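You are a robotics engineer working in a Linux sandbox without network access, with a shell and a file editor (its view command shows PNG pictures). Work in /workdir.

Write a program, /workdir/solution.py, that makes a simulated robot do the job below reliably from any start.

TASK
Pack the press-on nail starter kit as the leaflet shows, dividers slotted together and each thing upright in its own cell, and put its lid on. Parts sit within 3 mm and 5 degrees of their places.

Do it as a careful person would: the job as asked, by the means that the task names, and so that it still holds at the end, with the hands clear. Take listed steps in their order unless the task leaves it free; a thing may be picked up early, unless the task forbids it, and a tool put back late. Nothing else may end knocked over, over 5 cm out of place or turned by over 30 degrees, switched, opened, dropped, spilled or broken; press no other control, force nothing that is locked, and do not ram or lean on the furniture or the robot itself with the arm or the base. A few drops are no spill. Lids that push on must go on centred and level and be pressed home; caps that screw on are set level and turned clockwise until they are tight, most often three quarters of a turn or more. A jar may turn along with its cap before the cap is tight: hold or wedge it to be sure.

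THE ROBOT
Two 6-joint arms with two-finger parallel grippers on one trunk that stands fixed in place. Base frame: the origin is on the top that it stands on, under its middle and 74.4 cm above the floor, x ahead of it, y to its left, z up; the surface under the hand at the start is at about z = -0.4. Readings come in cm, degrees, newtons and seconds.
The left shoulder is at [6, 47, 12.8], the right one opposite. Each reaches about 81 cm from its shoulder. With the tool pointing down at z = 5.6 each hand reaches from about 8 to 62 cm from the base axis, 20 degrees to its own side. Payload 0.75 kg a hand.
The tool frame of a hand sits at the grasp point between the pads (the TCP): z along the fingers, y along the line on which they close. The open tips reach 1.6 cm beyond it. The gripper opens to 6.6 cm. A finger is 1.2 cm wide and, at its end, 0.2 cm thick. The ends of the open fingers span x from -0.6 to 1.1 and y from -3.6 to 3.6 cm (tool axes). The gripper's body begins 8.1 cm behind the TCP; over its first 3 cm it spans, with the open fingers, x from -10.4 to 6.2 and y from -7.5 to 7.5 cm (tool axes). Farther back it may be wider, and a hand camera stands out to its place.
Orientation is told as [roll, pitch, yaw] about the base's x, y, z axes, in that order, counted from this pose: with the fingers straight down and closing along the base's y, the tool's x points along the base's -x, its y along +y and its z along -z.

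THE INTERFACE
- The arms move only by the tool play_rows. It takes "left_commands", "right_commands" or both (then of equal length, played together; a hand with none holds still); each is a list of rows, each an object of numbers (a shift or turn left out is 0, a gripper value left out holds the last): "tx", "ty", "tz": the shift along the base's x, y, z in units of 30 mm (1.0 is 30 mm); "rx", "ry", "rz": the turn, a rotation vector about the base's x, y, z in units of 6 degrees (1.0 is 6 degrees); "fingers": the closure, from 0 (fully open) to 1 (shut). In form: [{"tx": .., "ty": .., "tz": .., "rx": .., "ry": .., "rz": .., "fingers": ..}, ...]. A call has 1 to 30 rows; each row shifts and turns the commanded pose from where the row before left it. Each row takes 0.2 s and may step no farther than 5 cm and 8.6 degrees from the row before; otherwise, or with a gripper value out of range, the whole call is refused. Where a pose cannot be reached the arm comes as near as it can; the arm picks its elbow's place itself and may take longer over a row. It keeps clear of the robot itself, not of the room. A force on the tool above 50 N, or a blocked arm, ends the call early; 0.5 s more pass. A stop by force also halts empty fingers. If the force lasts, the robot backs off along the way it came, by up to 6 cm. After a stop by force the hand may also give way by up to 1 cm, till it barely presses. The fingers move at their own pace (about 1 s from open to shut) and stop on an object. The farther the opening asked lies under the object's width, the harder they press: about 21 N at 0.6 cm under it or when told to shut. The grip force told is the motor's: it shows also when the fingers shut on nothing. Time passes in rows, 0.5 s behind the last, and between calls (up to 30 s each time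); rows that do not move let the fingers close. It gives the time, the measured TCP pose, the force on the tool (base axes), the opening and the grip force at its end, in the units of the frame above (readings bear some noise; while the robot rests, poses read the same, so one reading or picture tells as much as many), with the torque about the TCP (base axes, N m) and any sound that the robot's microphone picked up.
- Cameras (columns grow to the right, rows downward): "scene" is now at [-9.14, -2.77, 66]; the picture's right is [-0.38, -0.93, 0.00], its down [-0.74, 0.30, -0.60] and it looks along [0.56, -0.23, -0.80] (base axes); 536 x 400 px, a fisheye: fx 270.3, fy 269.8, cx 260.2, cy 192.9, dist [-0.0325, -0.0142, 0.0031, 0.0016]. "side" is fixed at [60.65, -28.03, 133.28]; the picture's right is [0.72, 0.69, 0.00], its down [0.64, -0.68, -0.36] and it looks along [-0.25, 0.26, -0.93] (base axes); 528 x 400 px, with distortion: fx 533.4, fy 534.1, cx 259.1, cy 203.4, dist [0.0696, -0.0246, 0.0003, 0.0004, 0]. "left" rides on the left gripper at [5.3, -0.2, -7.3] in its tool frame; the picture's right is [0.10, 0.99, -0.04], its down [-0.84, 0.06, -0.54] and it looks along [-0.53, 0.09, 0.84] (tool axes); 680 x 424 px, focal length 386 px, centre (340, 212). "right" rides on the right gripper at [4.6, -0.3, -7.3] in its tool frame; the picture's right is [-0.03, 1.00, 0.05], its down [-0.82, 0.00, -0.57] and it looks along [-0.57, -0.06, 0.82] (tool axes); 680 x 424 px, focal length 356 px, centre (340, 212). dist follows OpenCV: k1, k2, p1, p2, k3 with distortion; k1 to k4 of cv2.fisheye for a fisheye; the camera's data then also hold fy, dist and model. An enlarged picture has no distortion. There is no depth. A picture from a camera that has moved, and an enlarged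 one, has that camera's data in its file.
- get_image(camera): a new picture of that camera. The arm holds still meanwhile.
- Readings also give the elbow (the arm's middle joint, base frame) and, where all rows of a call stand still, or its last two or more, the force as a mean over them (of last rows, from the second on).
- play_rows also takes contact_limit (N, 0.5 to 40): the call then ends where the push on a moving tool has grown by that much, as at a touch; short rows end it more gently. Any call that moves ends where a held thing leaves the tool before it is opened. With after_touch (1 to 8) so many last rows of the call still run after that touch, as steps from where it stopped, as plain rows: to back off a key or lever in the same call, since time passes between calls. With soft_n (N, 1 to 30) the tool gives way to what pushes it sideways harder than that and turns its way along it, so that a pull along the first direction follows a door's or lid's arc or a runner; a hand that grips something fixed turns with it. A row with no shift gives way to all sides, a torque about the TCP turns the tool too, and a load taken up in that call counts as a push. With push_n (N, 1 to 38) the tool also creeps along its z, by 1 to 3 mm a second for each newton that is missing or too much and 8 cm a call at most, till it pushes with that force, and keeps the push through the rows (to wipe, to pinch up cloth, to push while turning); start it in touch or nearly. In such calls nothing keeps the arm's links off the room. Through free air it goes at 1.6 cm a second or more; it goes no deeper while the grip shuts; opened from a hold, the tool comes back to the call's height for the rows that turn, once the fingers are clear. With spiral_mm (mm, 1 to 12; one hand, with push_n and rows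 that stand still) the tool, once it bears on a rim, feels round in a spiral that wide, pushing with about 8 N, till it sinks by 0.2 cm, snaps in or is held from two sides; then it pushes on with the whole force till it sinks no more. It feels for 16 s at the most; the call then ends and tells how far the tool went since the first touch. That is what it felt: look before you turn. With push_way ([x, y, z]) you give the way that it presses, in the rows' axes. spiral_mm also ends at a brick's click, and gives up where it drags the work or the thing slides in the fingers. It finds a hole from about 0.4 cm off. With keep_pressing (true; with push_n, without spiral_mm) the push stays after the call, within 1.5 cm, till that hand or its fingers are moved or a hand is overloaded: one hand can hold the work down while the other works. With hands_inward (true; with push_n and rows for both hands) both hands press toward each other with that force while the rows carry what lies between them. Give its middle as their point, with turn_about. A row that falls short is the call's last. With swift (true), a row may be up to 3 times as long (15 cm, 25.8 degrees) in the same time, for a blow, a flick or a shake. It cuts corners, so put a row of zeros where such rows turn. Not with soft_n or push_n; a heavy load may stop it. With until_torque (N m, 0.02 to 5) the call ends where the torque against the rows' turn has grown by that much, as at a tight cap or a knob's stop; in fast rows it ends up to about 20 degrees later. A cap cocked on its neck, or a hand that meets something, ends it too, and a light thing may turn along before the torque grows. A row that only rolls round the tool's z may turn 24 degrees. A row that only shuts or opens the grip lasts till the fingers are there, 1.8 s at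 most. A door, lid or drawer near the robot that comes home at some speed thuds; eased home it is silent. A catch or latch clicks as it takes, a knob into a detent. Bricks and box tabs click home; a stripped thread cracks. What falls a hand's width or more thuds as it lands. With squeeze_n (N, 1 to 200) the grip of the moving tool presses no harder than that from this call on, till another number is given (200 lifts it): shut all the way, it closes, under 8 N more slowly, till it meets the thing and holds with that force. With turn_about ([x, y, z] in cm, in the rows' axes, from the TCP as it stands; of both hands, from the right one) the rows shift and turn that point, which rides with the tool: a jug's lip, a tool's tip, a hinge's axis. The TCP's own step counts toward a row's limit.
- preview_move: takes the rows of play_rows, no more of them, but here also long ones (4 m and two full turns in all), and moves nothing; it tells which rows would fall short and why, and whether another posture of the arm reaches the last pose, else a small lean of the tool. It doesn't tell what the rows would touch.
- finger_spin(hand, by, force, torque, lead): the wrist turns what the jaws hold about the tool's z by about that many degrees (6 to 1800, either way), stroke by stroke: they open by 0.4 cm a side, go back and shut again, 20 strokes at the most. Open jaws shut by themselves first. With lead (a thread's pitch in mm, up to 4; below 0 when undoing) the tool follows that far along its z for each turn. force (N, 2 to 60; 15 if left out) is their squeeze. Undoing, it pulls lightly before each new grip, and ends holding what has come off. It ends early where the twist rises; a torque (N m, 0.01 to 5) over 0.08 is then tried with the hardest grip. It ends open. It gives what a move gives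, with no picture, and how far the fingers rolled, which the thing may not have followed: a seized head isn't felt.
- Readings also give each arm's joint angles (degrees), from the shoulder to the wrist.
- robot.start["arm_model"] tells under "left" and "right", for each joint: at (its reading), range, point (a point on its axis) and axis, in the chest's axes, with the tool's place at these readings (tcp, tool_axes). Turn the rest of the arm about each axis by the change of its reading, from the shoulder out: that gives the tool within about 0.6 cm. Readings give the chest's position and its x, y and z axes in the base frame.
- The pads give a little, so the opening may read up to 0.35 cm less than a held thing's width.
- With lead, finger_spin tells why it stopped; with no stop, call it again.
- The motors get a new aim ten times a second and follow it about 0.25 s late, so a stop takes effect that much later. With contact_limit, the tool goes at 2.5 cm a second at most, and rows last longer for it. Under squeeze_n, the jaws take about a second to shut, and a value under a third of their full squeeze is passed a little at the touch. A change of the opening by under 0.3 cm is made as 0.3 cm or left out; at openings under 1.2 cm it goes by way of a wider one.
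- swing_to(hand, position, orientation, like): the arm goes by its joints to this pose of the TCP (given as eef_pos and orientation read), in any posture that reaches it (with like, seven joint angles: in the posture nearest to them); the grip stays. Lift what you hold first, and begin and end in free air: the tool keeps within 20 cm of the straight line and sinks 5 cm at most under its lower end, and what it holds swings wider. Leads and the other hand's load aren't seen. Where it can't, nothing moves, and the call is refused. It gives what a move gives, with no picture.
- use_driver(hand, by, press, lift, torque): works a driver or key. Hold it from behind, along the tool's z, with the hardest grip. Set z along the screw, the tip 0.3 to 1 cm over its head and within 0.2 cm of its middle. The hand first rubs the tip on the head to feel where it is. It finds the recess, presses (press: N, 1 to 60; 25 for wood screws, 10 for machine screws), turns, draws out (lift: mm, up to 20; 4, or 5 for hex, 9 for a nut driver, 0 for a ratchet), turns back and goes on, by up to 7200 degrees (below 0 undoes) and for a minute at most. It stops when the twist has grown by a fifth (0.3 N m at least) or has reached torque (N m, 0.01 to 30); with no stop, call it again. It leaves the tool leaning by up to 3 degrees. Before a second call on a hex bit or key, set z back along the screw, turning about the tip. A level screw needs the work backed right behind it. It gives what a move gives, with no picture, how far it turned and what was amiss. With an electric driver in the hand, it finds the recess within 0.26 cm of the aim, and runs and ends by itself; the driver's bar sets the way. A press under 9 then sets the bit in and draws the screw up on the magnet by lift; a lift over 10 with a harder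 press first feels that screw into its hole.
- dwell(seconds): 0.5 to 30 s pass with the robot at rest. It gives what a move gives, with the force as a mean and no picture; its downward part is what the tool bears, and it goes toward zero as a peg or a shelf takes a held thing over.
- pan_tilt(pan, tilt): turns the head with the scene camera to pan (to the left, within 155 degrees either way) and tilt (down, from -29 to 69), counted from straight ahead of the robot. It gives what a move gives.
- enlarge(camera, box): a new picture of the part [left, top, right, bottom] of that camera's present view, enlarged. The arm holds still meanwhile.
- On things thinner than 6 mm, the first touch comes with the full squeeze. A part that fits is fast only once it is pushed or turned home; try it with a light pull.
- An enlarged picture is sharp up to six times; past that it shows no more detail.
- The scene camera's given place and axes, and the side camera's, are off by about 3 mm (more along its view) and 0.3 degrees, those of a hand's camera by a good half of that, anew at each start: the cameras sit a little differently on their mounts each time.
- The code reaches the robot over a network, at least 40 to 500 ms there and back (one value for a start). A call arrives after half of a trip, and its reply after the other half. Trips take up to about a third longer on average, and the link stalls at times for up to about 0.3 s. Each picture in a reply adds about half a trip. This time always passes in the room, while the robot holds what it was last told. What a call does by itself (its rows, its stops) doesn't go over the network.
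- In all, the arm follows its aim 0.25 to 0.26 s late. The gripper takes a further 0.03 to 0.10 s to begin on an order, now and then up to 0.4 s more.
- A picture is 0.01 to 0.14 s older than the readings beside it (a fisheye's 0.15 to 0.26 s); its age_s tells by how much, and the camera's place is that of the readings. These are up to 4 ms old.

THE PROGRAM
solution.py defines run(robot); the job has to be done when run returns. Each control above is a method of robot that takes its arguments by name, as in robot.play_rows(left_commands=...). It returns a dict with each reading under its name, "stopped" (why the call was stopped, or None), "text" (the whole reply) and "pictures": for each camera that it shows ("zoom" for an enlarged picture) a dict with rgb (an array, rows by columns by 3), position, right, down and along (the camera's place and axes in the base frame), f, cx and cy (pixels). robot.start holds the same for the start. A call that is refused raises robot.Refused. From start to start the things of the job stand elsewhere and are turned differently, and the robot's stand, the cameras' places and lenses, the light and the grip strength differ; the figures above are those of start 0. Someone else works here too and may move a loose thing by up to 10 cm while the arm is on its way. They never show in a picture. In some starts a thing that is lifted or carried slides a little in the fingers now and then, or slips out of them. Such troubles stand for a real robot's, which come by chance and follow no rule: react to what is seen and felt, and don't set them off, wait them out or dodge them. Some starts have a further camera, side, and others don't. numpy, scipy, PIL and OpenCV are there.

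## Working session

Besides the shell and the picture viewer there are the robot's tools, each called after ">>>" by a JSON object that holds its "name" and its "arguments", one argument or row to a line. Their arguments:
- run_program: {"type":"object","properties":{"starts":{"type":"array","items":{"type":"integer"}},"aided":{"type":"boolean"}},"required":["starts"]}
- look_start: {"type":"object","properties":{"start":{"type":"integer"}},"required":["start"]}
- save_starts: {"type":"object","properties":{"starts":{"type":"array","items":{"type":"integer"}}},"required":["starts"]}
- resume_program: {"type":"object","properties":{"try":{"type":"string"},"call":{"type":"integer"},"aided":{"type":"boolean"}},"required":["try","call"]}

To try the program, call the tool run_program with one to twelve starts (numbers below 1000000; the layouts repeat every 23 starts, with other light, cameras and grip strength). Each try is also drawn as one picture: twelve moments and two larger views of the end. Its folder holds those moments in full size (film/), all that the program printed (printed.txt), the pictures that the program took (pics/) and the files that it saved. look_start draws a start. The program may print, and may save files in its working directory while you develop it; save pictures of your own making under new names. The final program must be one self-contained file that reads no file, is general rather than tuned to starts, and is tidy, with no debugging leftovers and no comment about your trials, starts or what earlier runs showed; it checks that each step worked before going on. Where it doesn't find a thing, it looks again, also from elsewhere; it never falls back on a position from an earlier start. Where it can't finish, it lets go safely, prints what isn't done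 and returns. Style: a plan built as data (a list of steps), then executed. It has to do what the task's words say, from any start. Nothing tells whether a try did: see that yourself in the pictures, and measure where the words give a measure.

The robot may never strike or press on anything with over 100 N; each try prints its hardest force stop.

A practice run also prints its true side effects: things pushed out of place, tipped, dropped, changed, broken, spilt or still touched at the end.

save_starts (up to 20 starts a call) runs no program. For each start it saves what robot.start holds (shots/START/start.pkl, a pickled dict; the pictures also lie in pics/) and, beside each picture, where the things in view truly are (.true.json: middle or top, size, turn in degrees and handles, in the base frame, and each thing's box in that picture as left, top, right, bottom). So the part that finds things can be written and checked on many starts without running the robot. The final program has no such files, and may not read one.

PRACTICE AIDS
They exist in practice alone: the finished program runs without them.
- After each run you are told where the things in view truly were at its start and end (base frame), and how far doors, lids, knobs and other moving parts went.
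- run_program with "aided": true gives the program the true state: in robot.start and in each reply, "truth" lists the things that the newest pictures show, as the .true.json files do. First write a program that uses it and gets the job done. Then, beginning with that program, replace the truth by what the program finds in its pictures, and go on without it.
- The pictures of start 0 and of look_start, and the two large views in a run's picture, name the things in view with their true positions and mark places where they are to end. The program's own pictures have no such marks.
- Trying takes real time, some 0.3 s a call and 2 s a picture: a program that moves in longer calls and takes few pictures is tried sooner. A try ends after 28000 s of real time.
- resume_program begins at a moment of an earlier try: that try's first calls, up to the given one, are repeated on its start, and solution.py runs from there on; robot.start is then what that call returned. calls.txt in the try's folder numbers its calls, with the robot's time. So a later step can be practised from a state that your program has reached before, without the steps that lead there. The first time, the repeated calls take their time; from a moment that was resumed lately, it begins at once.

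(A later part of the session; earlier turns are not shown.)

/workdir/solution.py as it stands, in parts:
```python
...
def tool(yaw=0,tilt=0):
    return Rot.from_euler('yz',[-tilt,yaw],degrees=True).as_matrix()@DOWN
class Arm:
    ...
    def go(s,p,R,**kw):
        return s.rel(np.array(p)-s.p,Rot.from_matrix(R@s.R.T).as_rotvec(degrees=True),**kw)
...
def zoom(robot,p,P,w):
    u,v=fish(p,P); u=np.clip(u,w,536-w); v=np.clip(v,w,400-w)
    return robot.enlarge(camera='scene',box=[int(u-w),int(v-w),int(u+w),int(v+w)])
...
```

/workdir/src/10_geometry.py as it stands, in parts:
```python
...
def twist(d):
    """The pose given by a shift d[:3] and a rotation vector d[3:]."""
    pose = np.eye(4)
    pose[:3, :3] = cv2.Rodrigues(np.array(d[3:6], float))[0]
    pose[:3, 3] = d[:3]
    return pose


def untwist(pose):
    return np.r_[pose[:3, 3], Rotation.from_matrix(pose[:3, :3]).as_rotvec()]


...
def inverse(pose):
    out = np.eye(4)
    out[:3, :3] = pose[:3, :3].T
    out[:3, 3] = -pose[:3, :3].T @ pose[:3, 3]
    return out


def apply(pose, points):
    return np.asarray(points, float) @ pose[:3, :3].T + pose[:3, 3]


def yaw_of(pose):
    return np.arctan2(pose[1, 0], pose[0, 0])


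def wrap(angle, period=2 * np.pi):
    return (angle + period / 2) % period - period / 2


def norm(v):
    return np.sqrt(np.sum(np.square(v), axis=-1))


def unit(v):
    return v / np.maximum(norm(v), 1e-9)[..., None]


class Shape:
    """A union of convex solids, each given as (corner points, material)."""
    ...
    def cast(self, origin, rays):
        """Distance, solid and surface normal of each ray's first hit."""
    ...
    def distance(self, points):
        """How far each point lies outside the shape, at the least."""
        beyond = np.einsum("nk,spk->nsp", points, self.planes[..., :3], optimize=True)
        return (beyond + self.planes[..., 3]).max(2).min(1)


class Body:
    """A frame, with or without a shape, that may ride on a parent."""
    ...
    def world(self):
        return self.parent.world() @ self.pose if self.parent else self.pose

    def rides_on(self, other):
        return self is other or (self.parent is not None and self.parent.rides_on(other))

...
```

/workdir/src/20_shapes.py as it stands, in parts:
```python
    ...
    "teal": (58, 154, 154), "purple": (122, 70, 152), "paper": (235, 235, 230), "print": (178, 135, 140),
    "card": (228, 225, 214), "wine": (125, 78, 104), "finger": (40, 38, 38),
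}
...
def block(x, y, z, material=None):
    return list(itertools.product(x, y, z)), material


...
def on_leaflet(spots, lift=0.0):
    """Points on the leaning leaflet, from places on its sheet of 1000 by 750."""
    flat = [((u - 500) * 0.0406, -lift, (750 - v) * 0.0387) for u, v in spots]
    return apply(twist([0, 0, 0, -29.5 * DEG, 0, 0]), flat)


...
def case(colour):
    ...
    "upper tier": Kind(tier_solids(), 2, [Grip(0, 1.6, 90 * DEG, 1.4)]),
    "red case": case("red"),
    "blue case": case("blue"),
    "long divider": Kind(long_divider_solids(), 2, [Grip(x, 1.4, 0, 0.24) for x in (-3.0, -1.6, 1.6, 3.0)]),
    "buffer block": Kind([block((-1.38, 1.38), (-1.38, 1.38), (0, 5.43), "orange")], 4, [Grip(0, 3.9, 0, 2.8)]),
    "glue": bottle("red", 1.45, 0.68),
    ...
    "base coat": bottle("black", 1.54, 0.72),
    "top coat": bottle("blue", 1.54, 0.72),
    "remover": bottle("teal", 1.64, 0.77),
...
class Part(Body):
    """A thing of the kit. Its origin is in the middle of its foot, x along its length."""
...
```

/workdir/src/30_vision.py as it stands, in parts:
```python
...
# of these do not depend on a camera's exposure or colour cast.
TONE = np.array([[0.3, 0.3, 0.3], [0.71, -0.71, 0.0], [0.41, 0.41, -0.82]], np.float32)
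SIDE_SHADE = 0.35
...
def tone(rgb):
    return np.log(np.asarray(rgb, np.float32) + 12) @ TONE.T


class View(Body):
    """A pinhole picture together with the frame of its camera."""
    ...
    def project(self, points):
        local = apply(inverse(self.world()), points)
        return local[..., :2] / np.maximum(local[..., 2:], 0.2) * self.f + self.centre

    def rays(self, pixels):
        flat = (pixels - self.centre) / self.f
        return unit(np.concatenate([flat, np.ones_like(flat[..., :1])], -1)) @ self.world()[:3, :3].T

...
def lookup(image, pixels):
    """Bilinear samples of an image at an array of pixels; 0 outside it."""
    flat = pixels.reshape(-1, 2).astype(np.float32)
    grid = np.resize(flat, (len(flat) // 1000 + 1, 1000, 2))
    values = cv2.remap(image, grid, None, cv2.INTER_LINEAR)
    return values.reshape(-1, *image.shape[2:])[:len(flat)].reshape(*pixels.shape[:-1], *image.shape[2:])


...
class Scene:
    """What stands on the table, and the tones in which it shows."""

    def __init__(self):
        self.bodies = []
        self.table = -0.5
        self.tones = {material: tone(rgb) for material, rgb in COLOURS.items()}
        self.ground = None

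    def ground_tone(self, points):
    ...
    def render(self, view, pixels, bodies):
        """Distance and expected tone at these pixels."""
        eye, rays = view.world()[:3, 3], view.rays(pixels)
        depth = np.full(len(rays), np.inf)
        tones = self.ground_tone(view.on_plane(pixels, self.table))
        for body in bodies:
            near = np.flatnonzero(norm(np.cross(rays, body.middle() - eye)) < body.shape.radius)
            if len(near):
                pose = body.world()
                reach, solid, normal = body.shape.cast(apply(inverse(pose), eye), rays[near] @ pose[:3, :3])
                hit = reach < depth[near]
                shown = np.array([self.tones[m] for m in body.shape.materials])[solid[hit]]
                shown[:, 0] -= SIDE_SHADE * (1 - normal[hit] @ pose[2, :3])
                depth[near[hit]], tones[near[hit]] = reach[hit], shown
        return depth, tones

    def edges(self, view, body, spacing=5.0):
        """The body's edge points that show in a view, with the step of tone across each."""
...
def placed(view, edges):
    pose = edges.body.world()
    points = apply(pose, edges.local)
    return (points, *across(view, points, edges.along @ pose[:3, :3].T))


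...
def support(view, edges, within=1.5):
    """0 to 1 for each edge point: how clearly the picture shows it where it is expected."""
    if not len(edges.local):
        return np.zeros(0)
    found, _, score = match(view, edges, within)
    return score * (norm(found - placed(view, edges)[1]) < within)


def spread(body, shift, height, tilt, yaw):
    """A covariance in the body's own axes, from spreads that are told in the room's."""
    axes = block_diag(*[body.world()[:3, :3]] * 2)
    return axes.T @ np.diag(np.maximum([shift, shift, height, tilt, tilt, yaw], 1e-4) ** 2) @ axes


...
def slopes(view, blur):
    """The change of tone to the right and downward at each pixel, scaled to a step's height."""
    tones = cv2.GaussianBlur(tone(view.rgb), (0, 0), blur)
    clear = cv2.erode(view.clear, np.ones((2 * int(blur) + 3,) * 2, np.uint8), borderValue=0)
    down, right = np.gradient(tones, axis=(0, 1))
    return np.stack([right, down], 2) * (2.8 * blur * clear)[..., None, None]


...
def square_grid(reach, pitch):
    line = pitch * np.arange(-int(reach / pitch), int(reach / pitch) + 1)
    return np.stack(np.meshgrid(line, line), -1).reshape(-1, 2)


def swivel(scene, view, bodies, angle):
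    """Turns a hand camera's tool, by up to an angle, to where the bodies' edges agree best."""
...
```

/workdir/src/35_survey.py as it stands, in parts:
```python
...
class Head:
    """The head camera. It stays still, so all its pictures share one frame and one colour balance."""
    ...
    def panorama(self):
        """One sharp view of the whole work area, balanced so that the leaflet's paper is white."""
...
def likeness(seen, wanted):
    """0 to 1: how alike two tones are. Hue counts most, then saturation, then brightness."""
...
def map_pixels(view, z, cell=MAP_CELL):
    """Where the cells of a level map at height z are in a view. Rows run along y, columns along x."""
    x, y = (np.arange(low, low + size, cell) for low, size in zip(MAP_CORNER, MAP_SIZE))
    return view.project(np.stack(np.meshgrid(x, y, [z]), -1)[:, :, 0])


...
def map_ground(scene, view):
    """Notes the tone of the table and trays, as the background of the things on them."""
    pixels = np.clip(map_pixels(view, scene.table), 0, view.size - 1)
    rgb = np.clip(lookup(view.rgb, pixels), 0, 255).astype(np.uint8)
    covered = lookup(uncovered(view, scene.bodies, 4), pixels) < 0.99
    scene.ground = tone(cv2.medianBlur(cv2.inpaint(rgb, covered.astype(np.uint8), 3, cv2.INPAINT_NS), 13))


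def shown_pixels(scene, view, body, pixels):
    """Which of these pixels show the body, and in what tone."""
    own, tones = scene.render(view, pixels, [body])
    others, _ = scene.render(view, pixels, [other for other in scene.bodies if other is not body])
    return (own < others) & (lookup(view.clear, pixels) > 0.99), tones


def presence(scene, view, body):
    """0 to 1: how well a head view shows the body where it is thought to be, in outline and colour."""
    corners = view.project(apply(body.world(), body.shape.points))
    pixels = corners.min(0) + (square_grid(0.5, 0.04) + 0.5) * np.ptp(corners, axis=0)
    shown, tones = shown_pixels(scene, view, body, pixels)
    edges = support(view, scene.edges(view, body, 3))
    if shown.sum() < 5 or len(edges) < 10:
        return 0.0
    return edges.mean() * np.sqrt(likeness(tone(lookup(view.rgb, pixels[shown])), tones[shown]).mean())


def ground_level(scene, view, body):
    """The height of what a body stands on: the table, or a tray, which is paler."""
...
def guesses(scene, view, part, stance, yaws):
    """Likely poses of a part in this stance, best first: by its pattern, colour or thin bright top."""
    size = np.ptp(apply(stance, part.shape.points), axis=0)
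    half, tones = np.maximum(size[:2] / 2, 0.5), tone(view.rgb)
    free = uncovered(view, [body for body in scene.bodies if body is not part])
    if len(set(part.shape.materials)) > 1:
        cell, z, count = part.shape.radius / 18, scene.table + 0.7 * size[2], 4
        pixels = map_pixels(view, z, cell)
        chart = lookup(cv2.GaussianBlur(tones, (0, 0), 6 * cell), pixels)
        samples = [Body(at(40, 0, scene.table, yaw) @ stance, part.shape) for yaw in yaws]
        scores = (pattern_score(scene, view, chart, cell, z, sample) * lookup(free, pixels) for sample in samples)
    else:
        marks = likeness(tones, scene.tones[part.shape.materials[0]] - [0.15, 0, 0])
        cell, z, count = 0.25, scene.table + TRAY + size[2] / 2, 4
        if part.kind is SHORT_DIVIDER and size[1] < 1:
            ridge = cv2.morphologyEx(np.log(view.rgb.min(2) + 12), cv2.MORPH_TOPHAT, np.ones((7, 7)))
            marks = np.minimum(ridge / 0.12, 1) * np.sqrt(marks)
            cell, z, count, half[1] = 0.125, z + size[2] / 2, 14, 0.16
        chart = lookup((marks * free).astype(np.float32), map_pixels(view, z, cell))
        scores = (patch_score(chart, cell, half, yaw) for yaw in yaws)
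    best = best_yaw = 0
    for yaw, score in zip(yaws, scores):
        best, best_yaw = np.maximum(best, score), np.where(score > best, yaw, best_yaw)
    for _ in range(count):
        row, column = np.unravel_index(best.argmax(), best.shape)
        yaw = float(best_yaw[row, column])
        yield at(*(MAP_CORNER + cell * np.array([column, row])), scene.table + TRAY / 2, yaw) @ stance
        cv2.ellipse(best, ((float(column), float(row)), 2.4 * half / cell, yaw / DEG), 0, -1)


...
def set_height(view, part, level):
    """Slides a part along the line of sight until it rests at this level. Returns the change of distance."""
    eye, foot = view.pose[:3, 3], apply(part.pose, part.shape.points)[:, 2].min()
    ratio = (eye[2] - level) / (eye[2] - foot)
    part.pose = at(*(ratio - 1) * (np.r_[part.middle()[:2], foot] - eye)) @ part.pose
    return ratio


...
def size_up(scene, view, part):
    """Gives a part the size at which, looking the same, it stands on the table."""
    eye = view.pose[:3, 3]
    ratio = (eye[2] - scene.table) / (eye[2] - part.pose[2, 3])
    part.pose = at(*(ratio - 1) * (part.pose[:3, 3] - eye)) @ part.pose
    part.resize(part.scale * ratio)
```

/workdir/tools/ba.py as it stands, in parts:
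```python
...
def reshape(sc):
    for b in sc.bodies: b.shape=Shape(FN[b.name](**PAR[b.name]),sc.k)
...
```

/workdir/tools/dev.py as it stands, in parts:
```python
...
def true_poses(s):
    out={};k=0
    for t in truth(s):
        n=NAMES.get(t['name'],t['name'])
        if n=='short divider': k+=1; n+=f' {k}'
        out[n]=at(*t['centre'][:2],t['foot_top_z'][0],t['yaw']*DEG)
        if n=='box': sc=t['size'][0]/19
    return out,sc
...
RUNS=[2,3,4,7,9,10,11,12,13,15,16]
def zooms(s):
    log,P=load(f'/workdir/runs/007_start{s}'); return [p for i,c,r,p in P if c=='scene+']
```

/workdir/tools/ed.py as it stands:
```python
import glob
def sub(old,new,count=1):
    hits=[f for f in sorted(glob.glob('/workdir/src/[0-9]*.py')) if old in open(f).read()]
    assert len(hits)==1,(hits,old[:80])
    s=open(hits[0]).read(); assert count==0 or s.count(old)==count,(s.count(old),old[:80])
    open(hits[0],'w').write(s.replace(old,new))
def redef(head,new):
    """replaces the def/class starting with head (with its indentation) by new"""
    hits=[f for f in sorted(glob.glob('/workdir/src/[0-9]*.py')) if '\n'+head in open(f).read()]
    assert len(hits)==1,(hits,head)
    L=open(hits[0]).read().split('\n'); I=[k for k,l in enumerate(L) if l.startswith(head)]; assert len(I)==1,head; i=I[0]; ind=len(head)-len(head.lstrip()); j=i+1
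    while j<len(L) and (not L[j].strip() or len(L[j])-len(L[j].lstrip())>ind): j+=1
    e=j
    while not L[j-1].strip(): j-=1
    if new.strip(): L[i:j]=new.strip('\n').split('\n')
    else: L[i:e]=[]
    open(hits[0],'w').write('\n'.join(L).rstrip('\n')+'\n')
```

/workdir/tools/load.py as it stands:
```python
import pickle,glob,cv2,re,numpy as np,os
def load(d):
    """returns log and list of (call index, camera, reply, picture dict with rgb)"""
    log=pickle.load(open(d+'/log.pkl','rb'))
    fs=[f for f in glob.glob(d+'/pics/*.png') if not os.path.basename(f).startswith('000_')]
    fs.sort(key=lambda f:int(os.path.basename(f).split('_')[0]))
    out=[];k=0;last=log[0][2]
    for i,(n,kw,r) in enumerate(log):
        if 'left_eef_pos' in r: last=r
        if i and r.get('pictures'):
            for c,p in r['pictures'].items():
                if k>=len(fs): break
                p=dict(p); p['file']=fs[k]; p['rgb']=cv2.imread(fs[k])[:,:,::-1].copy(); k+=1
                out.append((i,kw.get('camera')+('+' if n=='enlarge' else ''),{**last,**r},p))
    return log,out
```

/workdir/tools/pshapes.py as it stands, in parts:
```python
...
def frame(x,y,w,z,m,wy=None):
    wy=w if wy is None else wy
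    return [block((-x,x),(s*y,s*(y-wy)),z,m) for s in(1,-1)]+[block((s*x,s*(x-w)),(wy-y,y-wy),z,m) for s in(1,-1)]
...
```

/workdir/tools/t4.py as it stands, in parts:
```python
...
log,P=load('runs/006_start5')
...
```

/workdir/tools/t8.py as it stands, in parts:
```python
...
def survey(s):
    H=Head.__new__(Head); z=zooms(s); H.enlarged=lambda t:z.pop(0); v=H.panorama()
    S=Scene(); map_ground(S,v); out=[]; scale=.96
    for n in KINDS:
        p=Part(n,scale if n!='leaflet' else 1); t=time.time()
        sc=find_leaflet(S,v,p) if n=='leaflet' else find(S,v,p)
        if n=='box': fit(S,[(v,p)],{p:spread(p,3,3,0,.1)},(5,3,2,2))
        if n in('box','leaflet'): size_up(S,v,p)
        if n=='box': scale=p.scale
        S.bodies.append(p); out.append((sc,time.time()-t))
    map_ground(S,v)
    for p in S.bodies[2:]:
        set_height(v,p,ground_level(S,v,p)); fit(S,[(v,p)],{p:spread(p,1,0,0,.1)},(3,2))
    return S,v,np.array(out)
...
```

View /workdir/pics/m.png

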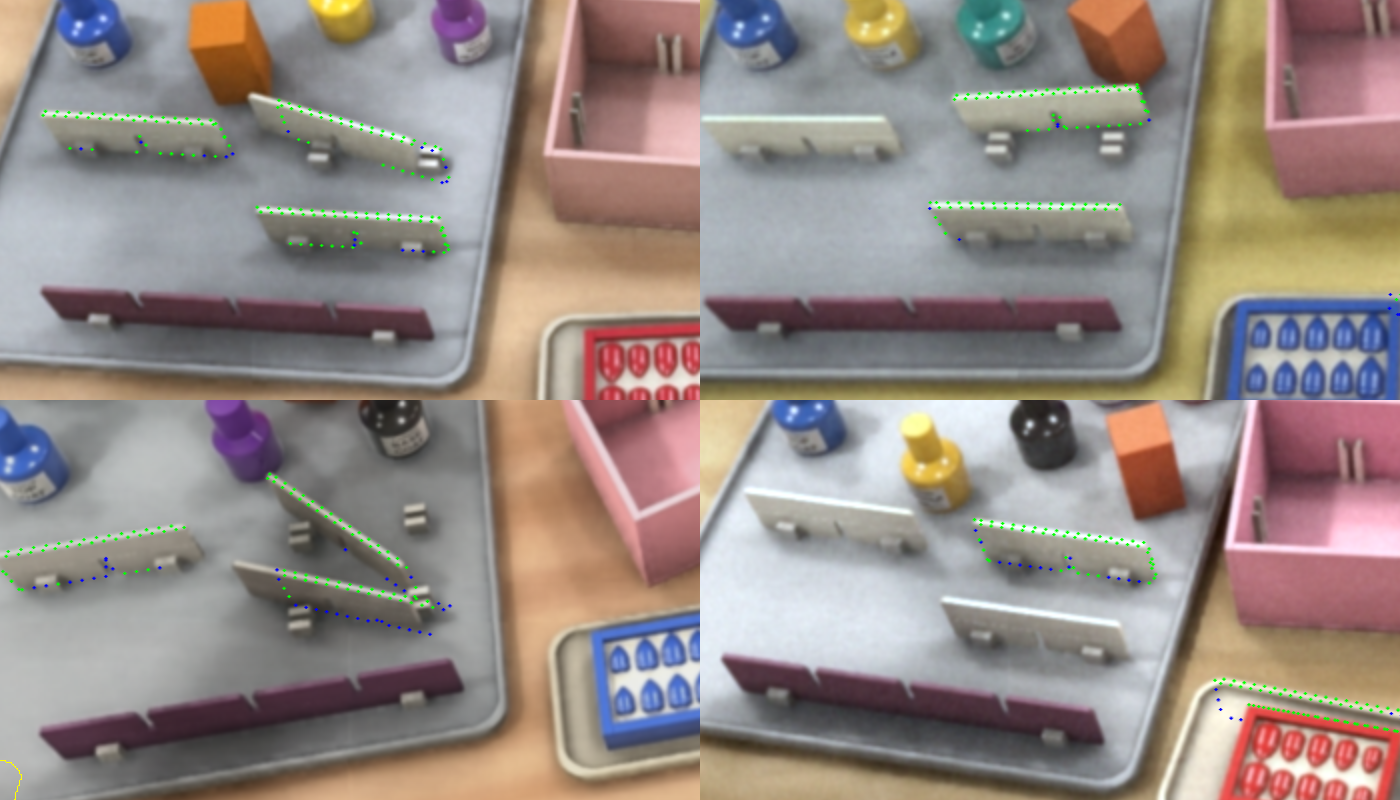

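```bash
cd /workdir && cat > tools/t13.py <<'E'
from dev import *
for s in RUNS:
    H=Head.__new__(Head); z=zooms(s); H.enlarged=lambda t:z.pop(0); v=H.panorama(); T,sc=true_poses(s)
    m=lambda n,P:np.median(tone(lookup(v.rgb,v.project(apply(T[n],np.array(P)*sc)))),0)
    X=np.arange(-3,3,.2); f=1 if yaw_of(T['upper tier'])>0 else -1
    print(s,*[m(f'short divider {k}',[(x,0,1.5) for x in X]) for k in(1,2,3)],'tray',m('long divider',[(x,y,0) for x in X*2 for y in(3,-3)]),'tier',m('upper tier',[(x,4.9*f,1.6) for x in X]),'beige',m('red case',[(x,y/2,0) for y in X for x in(-4.6,4.6)]),'wood',np.median(tone(lookup(v.rgb,v.project(np.array([(7,y,0) for y in range(-30,30)])))),0))
E
python3 tools/t13.py
```

```text
2 [ 4.36  0.02  0.05] [ 4.23  0.02  0.05] [ 4.38  0.01  0.05] tray [ 4.48  0.05  0.11] tier [ 4.35  0.06  0.12] beige [ 4.50  0.03  0.05] wood [ 4.69  0.12  0.26]
3 [ 4.31  0.01  0.07] [ 4.51  0.01  0.07] [ 4.46  0.01  0.08] tray [ 4.45  0.05  0.10] tier [ 4.48  0.04  0.05] beige [ 4.66  0.03  0.08] wood [ 4.80  0.09  0.21]
4 [ 4.51  0.01  0.07] [ 4.52  0.01  0.06] [ 4.36  0.01  0.08] tray [ 4.61 -0.02 -0.04] tier [ 4.24  0.03  0.04] beige [ 4.50  0.03  0.07] wood [ 4.83  0.07  0.23]
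7 [ 4.40  0.02  0.05] [ 4.50  0.01  0.05] [ 4.37  0.01  0.05] tray [ 4.50 -0.04 -0.07] tier [ 4.69 -0.01  0.00] beige [ 4.33  0.06  0.17] wood [ 4.54  0.09  0.30]
9 [ 4.71  0.01  0.04] [ 4.79  0.00  0.03] [ 4.50  0.01  0.07] tray [ 4.43 -0.01 -0.01] tier [ 4.65  0.02  0.03] beige [ 4.62  0.03  0.07] wood [ 4.77  0.08  0.14]
10 [ 4.38  0.00  0.07] [ 4.53 -0.00  0.06] [ 4.50  0.00  0.09] tray [ 4.56  0.00  0.16] tier [ 4.35 -0.04 -0.07] beige [ 4.65  0.03  0.09] wood [ 4.67  0.05  0.38]
11 [ 4.66  0.01  0.05] [ 4.65  0.01  0.06] [ 4.50  0.02  0.08] tray [ 4.69  0.08  0.09] tier [ 4.41  0.08  0.06] beige [ 4.73  0.06  0.09] wood [ 4.91  0.01  0.12]
12 [ 4.13  0.04  0.09] [ 4.51  0.03  0.08] [ 4.14  0.04  0.11] tray [ 4.42  0.08  0.16] tier [ 4.31  0.11  0.11] beige [ 4.60  0.05  0.13] wood [ 4.71  0.15  0.30]
13 [ 4.48  0.02  0.06] [ 4.69  0.00  0.05] [ 4.56  0.02  0.07] tray [ 4.42  0.04  0.12] tier [ 4.62  0.02  0.09] beige [ 4.68  0.03  0.07] wood [ 4.70  0.10  0.27]
15 [ 4.66  0.04  0.07] [ 4.61  0.04  0.07] [ 4.59  0.04  0.08] tray [ 4.45  0.09  0.10] tier [ 4.82  0.03  0.05] beige [ 4.69  0.06  0.10] wood [ 4.80  0.12  0.20]
16 [ 4.51  0.02  0.06] [ 4.64  0.01  0.05] [ 4.54  0.02  0.07] tray [ 4.49 -0.02 -0.05] tier [ 4.41  0.03  0.05] beige [ 4.66  0.04  0.07] wood [ 4.82  0.07  0.19]
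```

```bash
cd /workdir && python3 - <<'E'
import sys; sys.path.insert(0,'tools')
from ed import *
sub('''        cell, z, count = 0.25, scene.table + TRAY + size[2] / 2, 4
        if part.kind is SHORT_DIVIDER and size[1] < 1:
            ridge = cv2.morphologyEx(np.log(view.rgb.min(2) + 12), cv2.MORPH_TOPHAT, np.ones((7, 7)))
            marks = np.minimum(ridge / 0.12, 1) * np.sqrt(marks)
            cell, z, count, half[1] = 0.125, z + size[2] / 2, 14, 0.16
        chart = lookup((marks * free).astype(np.float32), map_pixels(view, z, cell))
''','''        cell, foot, count = min(half[1], 0.25), scene.table + TRAY, 4
        chart = np.mean([lookup(marks * free, map_pixels(view, foot + share * size[2], cell))
                         for share in (0.25, 0.5, 0.75)], 0, np.float32)
        if part.kind is SHORT_DIVIDER and size[1] < 1:
            ridge = cv2.morphologyEx(np.log(view.rgb.min(2) + 12), cv2.MORPH_TOPHAT, np.ones((7, 7)))
            chart *= np.minimum(lookup(ridge * free, map_pixels(view, foot + size[2], cell)) / 0.12, 1)
            count = 10
''')
sub("np.maximum(size[:2] / 2, 0.5)","np.maximum(size[:2] / 2, 0.14)")
sub('''    edges = support(view, scene.edges(view, body, 3))
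    if shown.sum() < 5 or len(edges) < 10:
        return 0.0
    return edges.mean() * np.sqrt(likeness(tone(lookup(view.rgb, pixels[shown])), tones[shown]).mean())
''','''    edges = scene.edges(view, body, 3)
    if shown.sum() < 5 or len(edges.local) < 10:
        return 0.0
    clarity, normal = support(view, edges), placed(view, edges)[2]
    both_ways = np.linalg.det(normal.T * clarity @ normal) / np.linalg.det(normal.T @ normal + np.eye(2))
    return np.sqrt(abs(both_ways) * likeness(tone(lookup(view.rgb, pixels[shown])), tones[shown]).mean())
''')
sub('"card": (228, 225, 214)','"card": (230, 224, 209)')
E
python3 tools/t8.py; sed -i 's/\[\[0.3, 0.3, 0.3\]/[[0.3, 0.3, 0.3]/' src/30_vision.py
```

```text
2 0.953 0.951 t 11.0 [ 80  52  61  71  50  41  59  35  55  44  44  51  49  49  53  63  56  50] ['glitter']
     {} [ 70  52  67  74  49  41  57  33  51  46  44  54  49  48  51  61  59  49]
3 0.932 0.927 t 11.7 [ 74  37  69  63  53  43  43  46  45  55  45  24  46  47  36  63  60  51] ['base coat']
     {} [ 72  36  70  66  52  43  42  47  44  54  43  25  46  46  32  58  58  60]
4 0.942 0.942 t 11.2 [ 77  54  66  68  38  50   2  74  37  49  41  34  44  40  57  66  51  46] ['base coat']
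     {'long divider': array([-2.05,  4.88])} [ 62  52  67  67  38  50   2  74  34  48  40  36  45  41  56  60  65  64]
7 0.942 0.940 t 11.7 [ 80  48  70  61  36  42  51  47  41  39  41  38  49  42  44  59  57  46] ['glitter']
     {} [ 72  51  70  63  35  42  49  54  41  36  38  39  47  41  44  58  60  48]
9 0.942 0.933 t 12.8 [ 77  43  58  63  44  42  51  28  36  40  48  47  50  49  45  51  55  53] ['glitter']
     {'upper tier': array([ 0.42,  0.48]), 'lid': array([ 0.57,  0.34])} [ 67  43  63  66  44  42  49  27  36  40  48  50  51  48  45  55  59  57]
10 0.958 0.962 t 13.6 [ 74  54  71  68  47  48   1  59  37  34  35  49  44  46  40  65  58  45] ['long divider', 'glitter']
     {'long divider': array([ 35.82,   2.15])} [ 72  53  74  69  47  47   0  64  37  34  36  47  47  43  39  69  61  44]
11 0.926 0.923 t 14.6 [ 71  40  65  47  24  33  49  32  28  35  41  30  46  42  49  52  55  45] ['base coat']
     {} [ 62  37  69  50  24  34  47  31  28  36  42  31  47  42  45  44  47  48]
12 0.947 0.944 t 13.0 [ 79  31  64  54  46  51  57  68  50  30  39  42  44  45  57  47  41  18] ['oil']
     {'short divider 1': array([ 3.22, -0.06]), 'upper tier': array([-0.13,  0.33])} [ 63  31  68  59  45  51  58  69  45  31  37  40  40  44  57  46  41  14]
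13 0.995 0.985 t 12.7 [ 79  42  56  60  45  45  49  53  29  42  37  51  48  31  34  52  64  58] ['remover']
     {'upper tier': array([ 0.02,  0.44]), 'lid': array([-0.19,  0.39])} [ 68  44  60  60  45  45  48  49  29  41  37  49  48  31  34  47  52  57]
15 0.984 0.997 t 13.7 [ 78  28  33  48  40  37   5  42  34  44  43  48  44  40  47  62  59  50] []
     {'long divider': array([ 12.55, -41.89]), 'upper tier': array([ 0.13, -0.60]), 'lid': array([ 0.34, -0.58]), 'red case': array([-0.16, -0.39])} [ 68  27  35  52  39  37   5  39  32  45  44  48  43  39  52  60  52  50]
16 0.963 0.960 t 12.2 [ 82  31  71  72  42  55  56  62  47  47  41  45  47  47  55  59  55  66] ['oil']
     {} [ 69  32  70  72  42  54  55  62  52  45  39  51  50  45  55  54  56  68]
written
```

```bash
cd /workdir && python3 - <<'E'
import sys; sys.path.insert(0,'tools')
from ed import *
sub('''    half, tones = np.maximum(size[:2] / 2, 0.14), tone(view.rgb)
''','''    faint = part.kind is SHORT_DIVIDER and size[1] < 1
    half, tones = np.maximum(size[:2] / 2, 0.14 if faint else 0.5), tone(view.rgb)
''')
sub("        if part.kind is SHORT_DIVIDER and size[1] < 1:\n","        if faint:\n")
sub("scene.tones[part.shape.materials[0]] - [0.15, 0, 0])","np.average(scene.tones[part.shape.materials[0]], 0, (size[1], size[2] / 2)))")
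sub("self.tones = {material: tone(rgb) for material, rgb in COLOURS.items()}","self.tones = {material: tone(rgb) - [[0, 0, 0], [SIDE_SHADE, 0, 0]] for material, rgb in COLOURS.items()}")
sub('"""What stands on the table, and the tones in which it shows."""','"""What stands on the table, and the tones in which each material shows on top and at the side."""')
sub('''                shown = np.array([self.tones[m] for m in body.shape.materials])[solid[hit]]
                shown[:, 0] -= SIDE_SHADE * (1 - normal[hit] @ pose[2, :3])
                depth[near[hit]], tones[near[hit]] = reach[hit], shown
        return depth, tones
''','''                top, side = np.stack([self.tones[m] for m in body.shape.materials], 1)[:, solid[hit]]
                level = np.maximum(normal[hit] @ pose[2, :3], 0)[:, None]
                depth[near[hit]], tones[near[hit]] = reach[hit], side + (top - side) * level
        return depth, tones
''')
redef('def shown_pixels(','''
def shown_pixels(scene, view, body):
    """Sample pixels at which a view should show the body, their expected tones, and the share not hidden."""
    corners = view.project(apply(body.world(), body.shape.points))
    pixels = corners.min(0) + (square_grid(0.5, 0.03) + 0.5) * np.ptp(corners, axis=0)
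    own, tones = scene.render(view, pixels, [body])
    others, _ = scene.render(view, pixels, [other for other in scene.bodies if other is not body])
    shown = (own < others) & (lookup(view.clear, pixels) > 0.99)
    return pixels[shown], tones[shown], shown.sum() / max(np.isfinite(own).sum(), 1)


def learn_tones(scene, view, body):
    """Notes how the body's materials look in today's light."""
    pixels, _, _ = shown_pixels(scene, view, body)
    pose = body.world()
    _, solid, normal = body.shape.cast(apply(inverse(pose), view.pose[:3, 3]), view.rays(pixels) @ pose[:3, :3])
    seen, materials = tone(lookup(view.rgb, pixels)), np.array(body.shape.materials)[solid]
    for material, face in itertools.product(set(materials), (0, 1)):
        chosen = (materials == material) & ((normal @ pose[2, :3] < 0.5) == face)
        if chosen.sum() >= 12:
            scene.tones[material][face] += 0.7 * (np.median(seen[chosen], 0) - scene.tones[material][face])
''')
sub('''    corners = view.project(apply(body.world(), body.shape.points))
    pixels = corners.min(0) + (square_grid(0.5, 0.04) + 0.5) * np.ptp(corners, axis=0)
    shown, tones = shown_pixels(scene, view, body, pixels)
''','''    pixels, tones, _ = shown_pixels(scene, view, body)
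''')
sub("if shown.sum() < 5 or","if len(pixels) < 5 or"); sub("pixels[shown])), tones[shown]).mean())","pixels)), tones).mean())")
sub('case("red")','case("coral")'); sub('case("blue")','case("azure")')
sub('"finger": (40, 38, 38),','"coral": (215, 72, 76), "azure": (72, 108, 196),\n    "finger": (40, 38, 38),')
E
sed -i 's/S.bodies.append(p); out/S.bodies.append(p); learn_tones(S,v,p); out/' tools/t8.py; python3 tools/t8.py
```

```text
2 0.953 0.951 t 12.7 [ 80  51  61  70  53  37  58  36  52  47  45  51  50  51  51  63  66  65] ['glitter']
     {} [ 75  60  78  67  56  57  63  65  43  50  45  59  50  54  62  37  47  55]
3 0.932 0.927 t 13.5 [ 74  37  69  63  55  40  43  46  44  57  43  25  46  45  36  63  68  40] ['base coat']
     {'short divider 3': array([-0.51, -1.69])} [ 77  56  75  65  56  57  57  61  35  58  43  51  45  48  49  59  62  40]
4 0.942 0.942 t 11.8 [ 77  54  66  68  40  49  52  75  37  49  42  35  44  41  57  66  56  73] ['base coat']
     {} [ 70  61  73  59  48  61  60  79  33  59  47  58  54  51  61  50  64  65]
7 0.942 0.940 t 13.7 [ 80  48  70  61  36  41  52  47  41  37  41  40  48  43  45  59  63  69] ['glitter']
     {} [ 75  59  77  64  48  60  56  69  51  37  42  59  49  43  58  54  66  65]
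9 0.942 0.933 t 12.9 [ 77  43  58  63  46  40  51  28  36  40  48  48  50  49  45  51  57  52] ['glitter']
     {'upper tier': array([ 0.42,  0.48]), 'lid': array([ 0.58,  0.34])} [ 74  48  71  69  54  57  56  64  42  54  56  62  55  55  49  37  53  48]
10 0.958 0.962 t 11.5 [ 74  54  71  68  49  45  43  58  40  35  37  46  46  46  40  58  64  62] ['glitter']
     {} [ 75  61  79  62  53  58  56  74  40  50  42  52  52  50  48  60  75  55]
11 0.926 0.923 t 11.0 [ 71  40  65  47  27  36  50  32  28  36  41  30  46  42  49  52  68  46] ['base coat']
     {} [ 72  45  72  56  44  56  58  66  38  46  45  58  48  43  63  56  58  55]
12 0.947 0.944 t 10.0 [ 79  31  64  54  51  49  57  68  50  30  39  42  43  45  58  47  43  51] ['oil']
     {'upper tier': array([-0.12,  0.33])} [ 68  54  73  58  56  63  64  78  36  38  41  58  42  46  59  36  54  51]
13 0.995 0.985 t 9.2 [ 79  42  56  60  46  43  49  53  29  40  38  49  50  30  34  64  55  65] ['remover']
     {'upper tier': array([ 0.02,  0.44]), 'lid': array([-0.18,  0.39])} [ 75  56  74  63  52  60  56  70  37  52  48  58  53  38  44  57  48  67]
15 0.984 0.997 t 9.8 [ 78  28  32  48  43  36  50  42  33  45  46  50  43  39  50  50  66  70] []
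     {'upper tier': array([ 0.15, -0.62]), 'lid': array([ 0.35, -0.60]), 'red case': array([-0.15, -0.41])} [ 74  55  63  69  52  58  55  69  32  45  49  59  50  45  61  42  66  60]
16 0.963 0.960 t 9.8 [ 82  31  71  72  45  50  56  63  49  46  42  46  49  45  55  59  53  70] ['oil']
     {} [ 76  54  74  60  47  62  62  74  63  49  46  70  50  51  54  40  59  71]
written
```

```bash
cd /workdir && grep -l finger tools/t[1-4].py tools/ba.py; sed -n 1,40p tools/t4.py | cut -c1-260; python3 - <<'E'
import pickle
r=pickle.load(open('/workdir/runs/005_start0/log.pkl','rb'))
print([k for k in r[0][2]]); print(r[0][2]['arm_model']['left'])
print([(x[1],x[2]['left_gripper_width'],x[2]['left_grasp_force']) for x in r if x[0]=='play_rows' and 'fingers' in x[1].get('left_commands',[{}])[0]])
E
```

```text
tools/t3.py
from ba import *
scs=pickle.load(open('scs.pkl','rb'))
from collections import defaultdict
A=defaultdict(list)
for sc in scs[1:]:
    C=defaultdict(list)
    for v in sc.heads:
        px=square_grid(266,3)+268; eye=v.world()[:3,3]; rays=v.rays(px); depth,_=sc.render(v,px,sc.bodies); rgb=lookup(v.rgb,px)
        for b in sc.bodies:
            near=np.flatnonzero(norm(np.cross(rays,b.middle()-eye))<b.shape.radius)
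            if not len(near): continue
            t,so,n=b.shape.cast(apply(inverse(b.pose),eye),rays[near]@b.pose[:3,:3])
            for i in np.flatnonzero(np.isfinite(t)&(t<=depth[near]+1e-6)): C[b.name if b.name in('short','long','case') else '',b.shape.materials[so[i]],bool(n[i,2]>.5)].append(rgb[near[i]])
    for k in C: A[k].append(np.median(C[k],0))
for k in sorted(A):
    if k[2]: a=np.array(A[k]); b=np.array(A.get((*k[:2],False),a)); print(k[:2],a.mean(0).round().astype(int),b.mean(0).round().astype(int),(tone(b)-tone(a)).mean(0),(tone(b)-tone(a))[:,0])
log,P=load('runs/006_start5')
print([(i,[t['centre'] for t in r['truth'] if 'box' in t['name']]) for i,c,r,p in P[8:13]],[ (P[k][2]['left_eef_pos'],P[k][2]['clock']) for k in(8,9,10)])
im=cv2.imread('runs/004_start0/pics/008_zoom.png')[120:270,220:400]; a=cv2.imread('runs/004_start0/pics/012_zoom.png')[260:410,130:400]; b=cv2.imread('runs/004_start0/pics/014_zoom.png')[250:400,330:470]
cv2.imwrite('pics/m.png',cv2.resize(np.hstack([im,a,b]),None,fx=2.6,fy=2.6,interpolation=cv2.INTER_CUBIC))
['stopped', 'text', 'clock', 'left_eef_pos', 'left_orientation', 'left_wrist_force', 'left_ft_torque', 'left_gripper_width', 'left_grasp_force', 'left_joint angles', 'left_elbow', 'right_eef_pos', 'right_orientation', 'right_wrist_force', 'right_ft_torque', 'right_gripper_width', 'right_grasp_force', 'right_joint angles', 'right_elbow', 'chest position', 'chest axes', 'head pan, tilt', 'truth', 'arm_model', 'pictures']
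{'at': [51.73, 15.67, 0.0, 70.67, 0.06, 95.05, 51.38], 'range': [[-175.0, 175.0], [-104.0, 70.0], [0.0, 0.0], [2.0, 178.0], [-175.0, 175.0], [-105.0, 126.0], [-175.0, 175.0]], 'point': [[6.0, 47.0, -4.8], [6.0, 47.0, 0.0], [6.0, 47.0, 0.0], [14.57, 36.14, 27.28], [26.93, 20.47, 28.55], [33.12, 12.63, 29.19], [32.95, 12.83, 18.72]], 'axis': [[0.0, 0.0, -1.0], [0.7851, 0.6194, 0.0], [0.0, 0.0, 0.0], [0.7851, 0.6194, 0.0], [-0.6181, 0.7835, -0.0637], [0.7851, 0.6194, -0.001], [0.0159, -0.0186, 0.9997]], 'slides': [False, False, False, False, False, False, False], 'tcp': [32.81, 13.0, 9.22], 'tool_axes': [[-0.9999, 0.0053, 0.0152], [0.0055, 0.9998, 0.0185], [-0.0151, 0.0186, -0.9997]]}
[({'left_commands': [{'fingers': 0.4}]}, 4.0, 0.1), ({'left_commands': [{'fingers': 0.7}]}, 1.99, 0.2), ({'left_commands': [{'fingers': 1}]}, 0.0, 16.6), ({'left_commands': [{'fingers': 0}]}, 6.61, 0.2)]
```

```bash
cd /workdir && cat > src/40_arm.py <<'E'


# ---------------------------------------------------------------- the arms

DOWN = twist([0, 0, 0, 0, np.pi, 0])
JOINT_AXES = (2, 1, 1, 2, 1, 2)
FULL_OPENING = 6.6
TIP, PAD_MIDDLE = 1.56, 0.3

# In the tool's frame: the rail, the bracket, the camera and the wrist.
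BULK = Shape([block((-3, 3), (-7.5, 7.5), (-12, -8.1)), block((-10.4, -3), (-2.8, 2.8), (-15, -8.1)),
              block((3, 7.5), (-2.2, 2.2), (-11, -6)), block((-3, 3), (-3.5, 3.5), (-22, -12))])
# Cross sections of a finger: z, lowest x, highest x, thickness.
FINGER = np.array([(TIP, -0.23, 0.79, 0.13), (-3.0, -0.98, 1.86, 1.62), (-6.0, -1.2, 2.1, 3.2)])


def finger_points(opening, side, sections=FINGER):
    return np.array([(x, side * (opening / 2 + 0.03 + y), z) for z, low, high, thickness in sections
                     for x in (low, (low + high) / 2, high) for y in (0, thickness)])


class Trouble(Exception):
    """Something is not as it should be for going on."""


class Linkage:
    """An arm as its readings have it. Angles count from an arm that points straight up."""

    def __init__(self, start, hand):
        model = start["arm_model"][hand]
        points = np.array([model["point"][k] for k in (1, 3, 5)] + [model["tcp"]])
        self.shoulder = start["chest position"] + points[0] @ np.array(start["chest axes"])
        self.upper, self.fore, self.hand = norm(np.diff(points, axis=0))

    def frames(self, q):
        """The frame of each joint and, last, that of the tool."""
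        pose, frames = at(*self.shoulder), []
        for angle, axis, length in zip(q, JOINT_AXES, (0, self.upper, self.fore, 0, 0, self.hand)):
            frames.append(pose @ twist(angle * np.eye(6)[3 + axis]))
            pose = frames[-1] @ at(z=length)
        return np.array(frames + [pose])

    def pose(self, q):
        return self.frames(q)[-1]

    def solve(self, pose):
        """Joint angles for a tool pose; the elbow comes out straight if it is out of reach."""
        upper, fore = self.upper, self.fore
        wrist = pose[:3, 3] - self.hand * pose[:3, 2] - self.shoulder
        bend = np.arccos(np.clip((wrist @ wrist - upper ** 2 - fore ** 2) / (2 * upper * fore), -1, 1))
        lean = np.arctan2(norm(wrist[:2]), wrist[2]) - np.arctan2(fore * np.sin(bend), upper + fore * np.cos(bend))
        swing = np.arctan2(wrist[1], wrist[0])
        rest = twist([0, 0, 0, 0, -lean - bend, 0]) @ at(yaw=-swing) @ pose
        return np.array([swing, lean, bend, np.arctan2(rest[1, 2], rest[0, 2]),
                         np.arccos(np.clip(rest[2, 2], -1, 1)), np.arctan2(rest[2, 1], -rest[2, 0])])

    def jacobian(self, q):
        """Per joint: the tool's shift in the base's axes and its turn in its own."""
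        frames = self.frames(q)
        axes = frames[range(6), :3, JOINT_AXES]
        return np.hstack([np.cross(axes, frames[6, :3, 3] - frames[:6, :3, 3]), axes @ frames[6, :3, :3]]).T

    def levers(self, q):
        """The lever that the arm's weight has on each joint, in forearm lengths."""
        frames = self.frames(q)
        axes = frames[range(6), :3, JOINT_AXES]
        arms = apply(frames[6], [0, 0, -self.hand / 2]) - frames[:6, :3, 3]
        arms[1] += 0.55 * (frames[2, :3, 3] - frames[1, :3, 3])
        return (axes[:, 0] * arms[:, 1] - axes[:, 1] * arms[:, 0]) / self.fore


class Calibration:
    """Where the tool truly is for given readings; a Kalman filter fed by the hand camera."""

    OFFSET, FLEX, BASE, TOOL, LOCAL = (slice(k, k + 6) for k in range(0, 30, 6))
    SPREAD = np.concatenate([
        np.array([0.8, 0.8, 0.8, 2.5, 2.5, 2.5]) * DEG, np.array([0, 0.4, 0.4, 1, 1, 0]) * DEG,
        [0.6] * 3 + [0.4 * DEG] * 3, [0.06] * 3 + [0.25 * DEG] * 3, [0.06] * 3 + [0.15 * DEG] * 3, [0.01]])

    def __init__(self, linkage):
        self.linkage, self.q = linkage, np.zeros(6)
        self.state, self.covariance = np.zeros(len(self.SPREAD)), np.diag(self.SPREAD ** 2)

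    def pose(self, q, change=0.0):
        state = self.state + change
        pose = self.linkage.pose(q + state[self.OFFSET] + state[self.FLEX] * self.linkage.levers(q))
        pose[:3, 3] *= 1 + state[-1]
        return twist(state[self.BASE]) @ pose @ twist(state[self.TOOL] + state[self.LOCAL])

    def solve(self, pose):
        state = self.state
        pose = inverse(twist(state[self.BASE])) @ pose @ inverse(twist(state[self.TOOL] + state[self.LOCAL]))
        pose[:3, 3] /= 1 + state[-1]
        q = self.linkage.solve(pose) - state[self.OFFSET]
        return q - state[self.FLEX] * self.linkage.levers(q)

    def sensitivity(self):
        back = inverse(self.pose(self.q))
        return np.array([untwist(back @ self.pose(self.q, 1e-5 * e)) for e in np.eye(len(self.state))]).T / 1e-5

    def predict(self, q):
        """Lets the local correction fade with the way gone. Returns the tool's pose and covariance."""
        kept = np.ones(len(self.state))
        kept[self.LOCAL] = 0.93 * np.exp(-np.sum(((q - self.q) / [0.5, 0.7, 0.7, 1, 1, 2]) ** 2))
        self.q, self.state = q, self.state * kept
        self.covariance = self.covariance * np.outer(kept, kept) + np.diag((1 - kept ** 2) * self.SPREAD ** 2)
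        sensitivity = self.sensitivity()
        return self.pose(q), sensitivity @ self.covariance @ sensitivity.T

    def correct(self, pose, covariance):
        """Takes in the tool's pose and covariance from a fit that began with the prediction."""
        sensitivity = self.sensitivity()
        predicted = sensitivity @ self.covariance @ sensitivity.T
        gain = self.covariance @ sensitivity.T @ np.linalg.inv(predicted)
        self.state = self.state + gain @ untwist(inverse(self.pose(self.q)) @ pose)
        self.state = self.state + gain @ untwist(inverse(self.pose(self.q)) @ pose)
        self.covariance = self.covariance - gain @ (predicted - covariance) @ gain.T


class Motors:
    """Turns wanted joint angles into rows, leading each joint by its sag and its friction.

    Both are learnt from the readings, and so is the commanded pose, which the robot does not tell.
    """

    SAG, FRICTION = slice(6, 12), slice(12, 18)

    def __init__(self, linkage, q):
        self.linkage = linkage
        self.state = np.r_[np.zeros(6), 0, 0.59, 0.56, 1.5, 1.5, 0, 0.26, 0.58, 0.46, 0.11, 0.1, 0.32] * DEG
        self.covariance = np.diag((0.15 * self.state) ** 2)
        self.anchor(q, 0.3)

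    def anchor(self, q, doubt):
        """Guesses the commanded pose anew from where the arm rests."""
        self.command = self.linkage.pose(q + 0.8 * self.state[self.SAG] * self.linkage.levers(q))
        self.covariance = block_diag(np.diag([doubt] * 3 + [1.5 * doubt * DEG] * 3) ** 2, self.covariance[6:, 6:])
        self.direction = np.zeros(6)

    def rows(self, q, path):
        rows = []
        for aim in path:
            self.direction = np.sign(aim - q) * (np.abs(aim - q) > np.array([4, 5, 6, 8, 8, 12]) * 0.01 * DEG)
            q = np.where(self.direction, aim, q)
            lead = self.state[self.SAG] * self.linkage.levers(aim) + self.state[self.FRICTION] * self.direction
            command = self.linkage.pose(aim + lead)
            step = np.r_[(command - self.command)[:3, 3] / 3, untwist(command @ inverse(self.command))[3:] / (6 * DEG)]
            pieces = int(max(norm(step[:3]) / 1.6, norm(step[3:]) / 1.4)) + 1
            rows += [dict(zip(("tx", "ty", "tz", "rx", "ry", "rz"), map(float, step / pieces)))] * pieces
            self.command = command
        return rows

    def learn(self, before, q):
        """Learns from how far the joints that have just moved freely trail the command."""
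        to_joints = np.linalg.inv(self.linkage.jacobian(q))
        model = np.hstack([-to_joints, np.diag(self.linkage.levers(q)), np.diag(self.direction)])
        noise = to_joints @ np.diag([0.05] * 3 + [0.1 * DEG] * 3) ** 2 @ to_joints.T + np.eye(6) * (0.11 * DEG) ** 2
        self.covariance[:6, :6] += np.diag([0.015] * 3 + [0.02 * DEG] * 3) ** 2
        surprise = wrap(self.linkage.solve(self.command) - q) - model @ self.state
        expected = model @ self.covariance @ model.T + noise
        use = ((q - before) * self.direction > 0.1 * DEG) & (surprise ** 2 < 12 * expected.diagonal())
        if use.any():
            gain = self.covariance @ model[use].T @ np.linalg.inv(expected[np.ix_(use, use)])
            self.state = self.state + gain @ surprise[use]
            self.covariance = self.covariance - gain @ model[use] @ self.covariance
            self.command = at(*self.state[:3]) @ self.command @ twist([0, 0, 0, *self.state[3:6]])
            self.state[:6] = 0


class Arm:
    """One arm with its gripper and camera. Poses given to it are true ones."""

    def __init__(self, robot, hand):
        self.robot, self.hand = robot, hand
        self.linkage = Linkage(robot.start, hand)
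        self.calibration = Calibration(self.linkage)
        self.tool, self.held = Body(np.eye(4)), None
        self.read(robot.start)
        self.motors = Motors(self.linkage, self.q)
        self.mount = inverse(self.tool.pose) @ View(robot.start["pictures"][hand]).pose
        self.rest = at(*self.linkage.shoulder * [1, 0.96, 0] + [20, 0, 28]) @ DOWN

    def read(self, reply):
        pose = at(*reply[self.hand + "_eef_pos"])
        pose[:3, :3] = Rotation.from_euler("xyz", reply[self.hand + "_orientation"], degrees=True).as_matrix()
        self.q = self.linkage.solve(pose @ DOWN)
        self.tool.pose = self.calibration.pose(self.q)
        self.opening = reply[self.hand + "_gripper_width"]

    def play(self, rows):
        try:
            reply = self.robot.play_rows(**{self.hand + "_commands": rows})
            self.read(reply)
            reason = reply["stopped"]
        except self.robot.Refused as refusal:
            reason = refusal
        if reason:
            self.motors.anchor(self.q, 1.0)
            raise Trouble(f"the {self.hand} arm stopped: {reason}")

    def follow(self, path, touching=False):
        """Goes through these joint angles, one row each."""
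        before = self.q
        rows = self.motors.rows(self.q, path)
        for first in range(0, len(rows), 30):
            self.play(rows[first:first + 30])
        if not touching:
            self.motors.learn(before, self.q)

    def line(self, start, end, pace):
        """Joint angles along a straight line, at a pace in cm a row."""
        shift, turn = end[:3, 3] - start[:3, 3], untwist(inverse(start) @ end)[3:]
        count = int(max(norm(shift), norm(turn) * 20) / pace) + 1
        return [self.calibration.solve(at(*share * shift) @ start @ twist([0, 0, 0, *share * turn]))
                for share in np.arange(1, count + 1) / count]

    def move(self, pose, pace=1.0, touching=False):
        self.follow(self.line(self.tool.pose, pose, pace), touching)

    def align(self, pose, points, within, pace=1.0):
        """Goes to a pose and corrects until these points of the tool are where it has them."""
        self.move(pose, pace)
        goal, extra = self.calibration.solve(pose), np.zeros(6)
        for _ in range(6):
            if norm((apply(pose, points) - apply(self.tool.pose, points)) * [1, 1, 0.4]).max() < within:
                break
            before = self.q
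            self.follow([goal + extra])
            stuck = (goal - self.q) * np.sign(goal - before) > 0.5 * np.abs(goal - before)
            extra = np.clip(extra + 0.6 * (goal - self.q), -0.3 * DEG, 0.3 * DEG) * stuck

    def set_fingers(self, opening):
        self.play([{"fingers": float(np.clip(1 - opening / FULL_OPENING, 0, 1))}])

    def view(self):
        view = View(self.robot.get_image(camera=self.hand)["pictures"][self.hand])
        view.pose, view.parent = self.mount, self.tool
        return view

    def hide_fingers(self, view, margin):
        for side, sections in itertools.product(SIDES, (FINGER[:2], FINGER[1:])):
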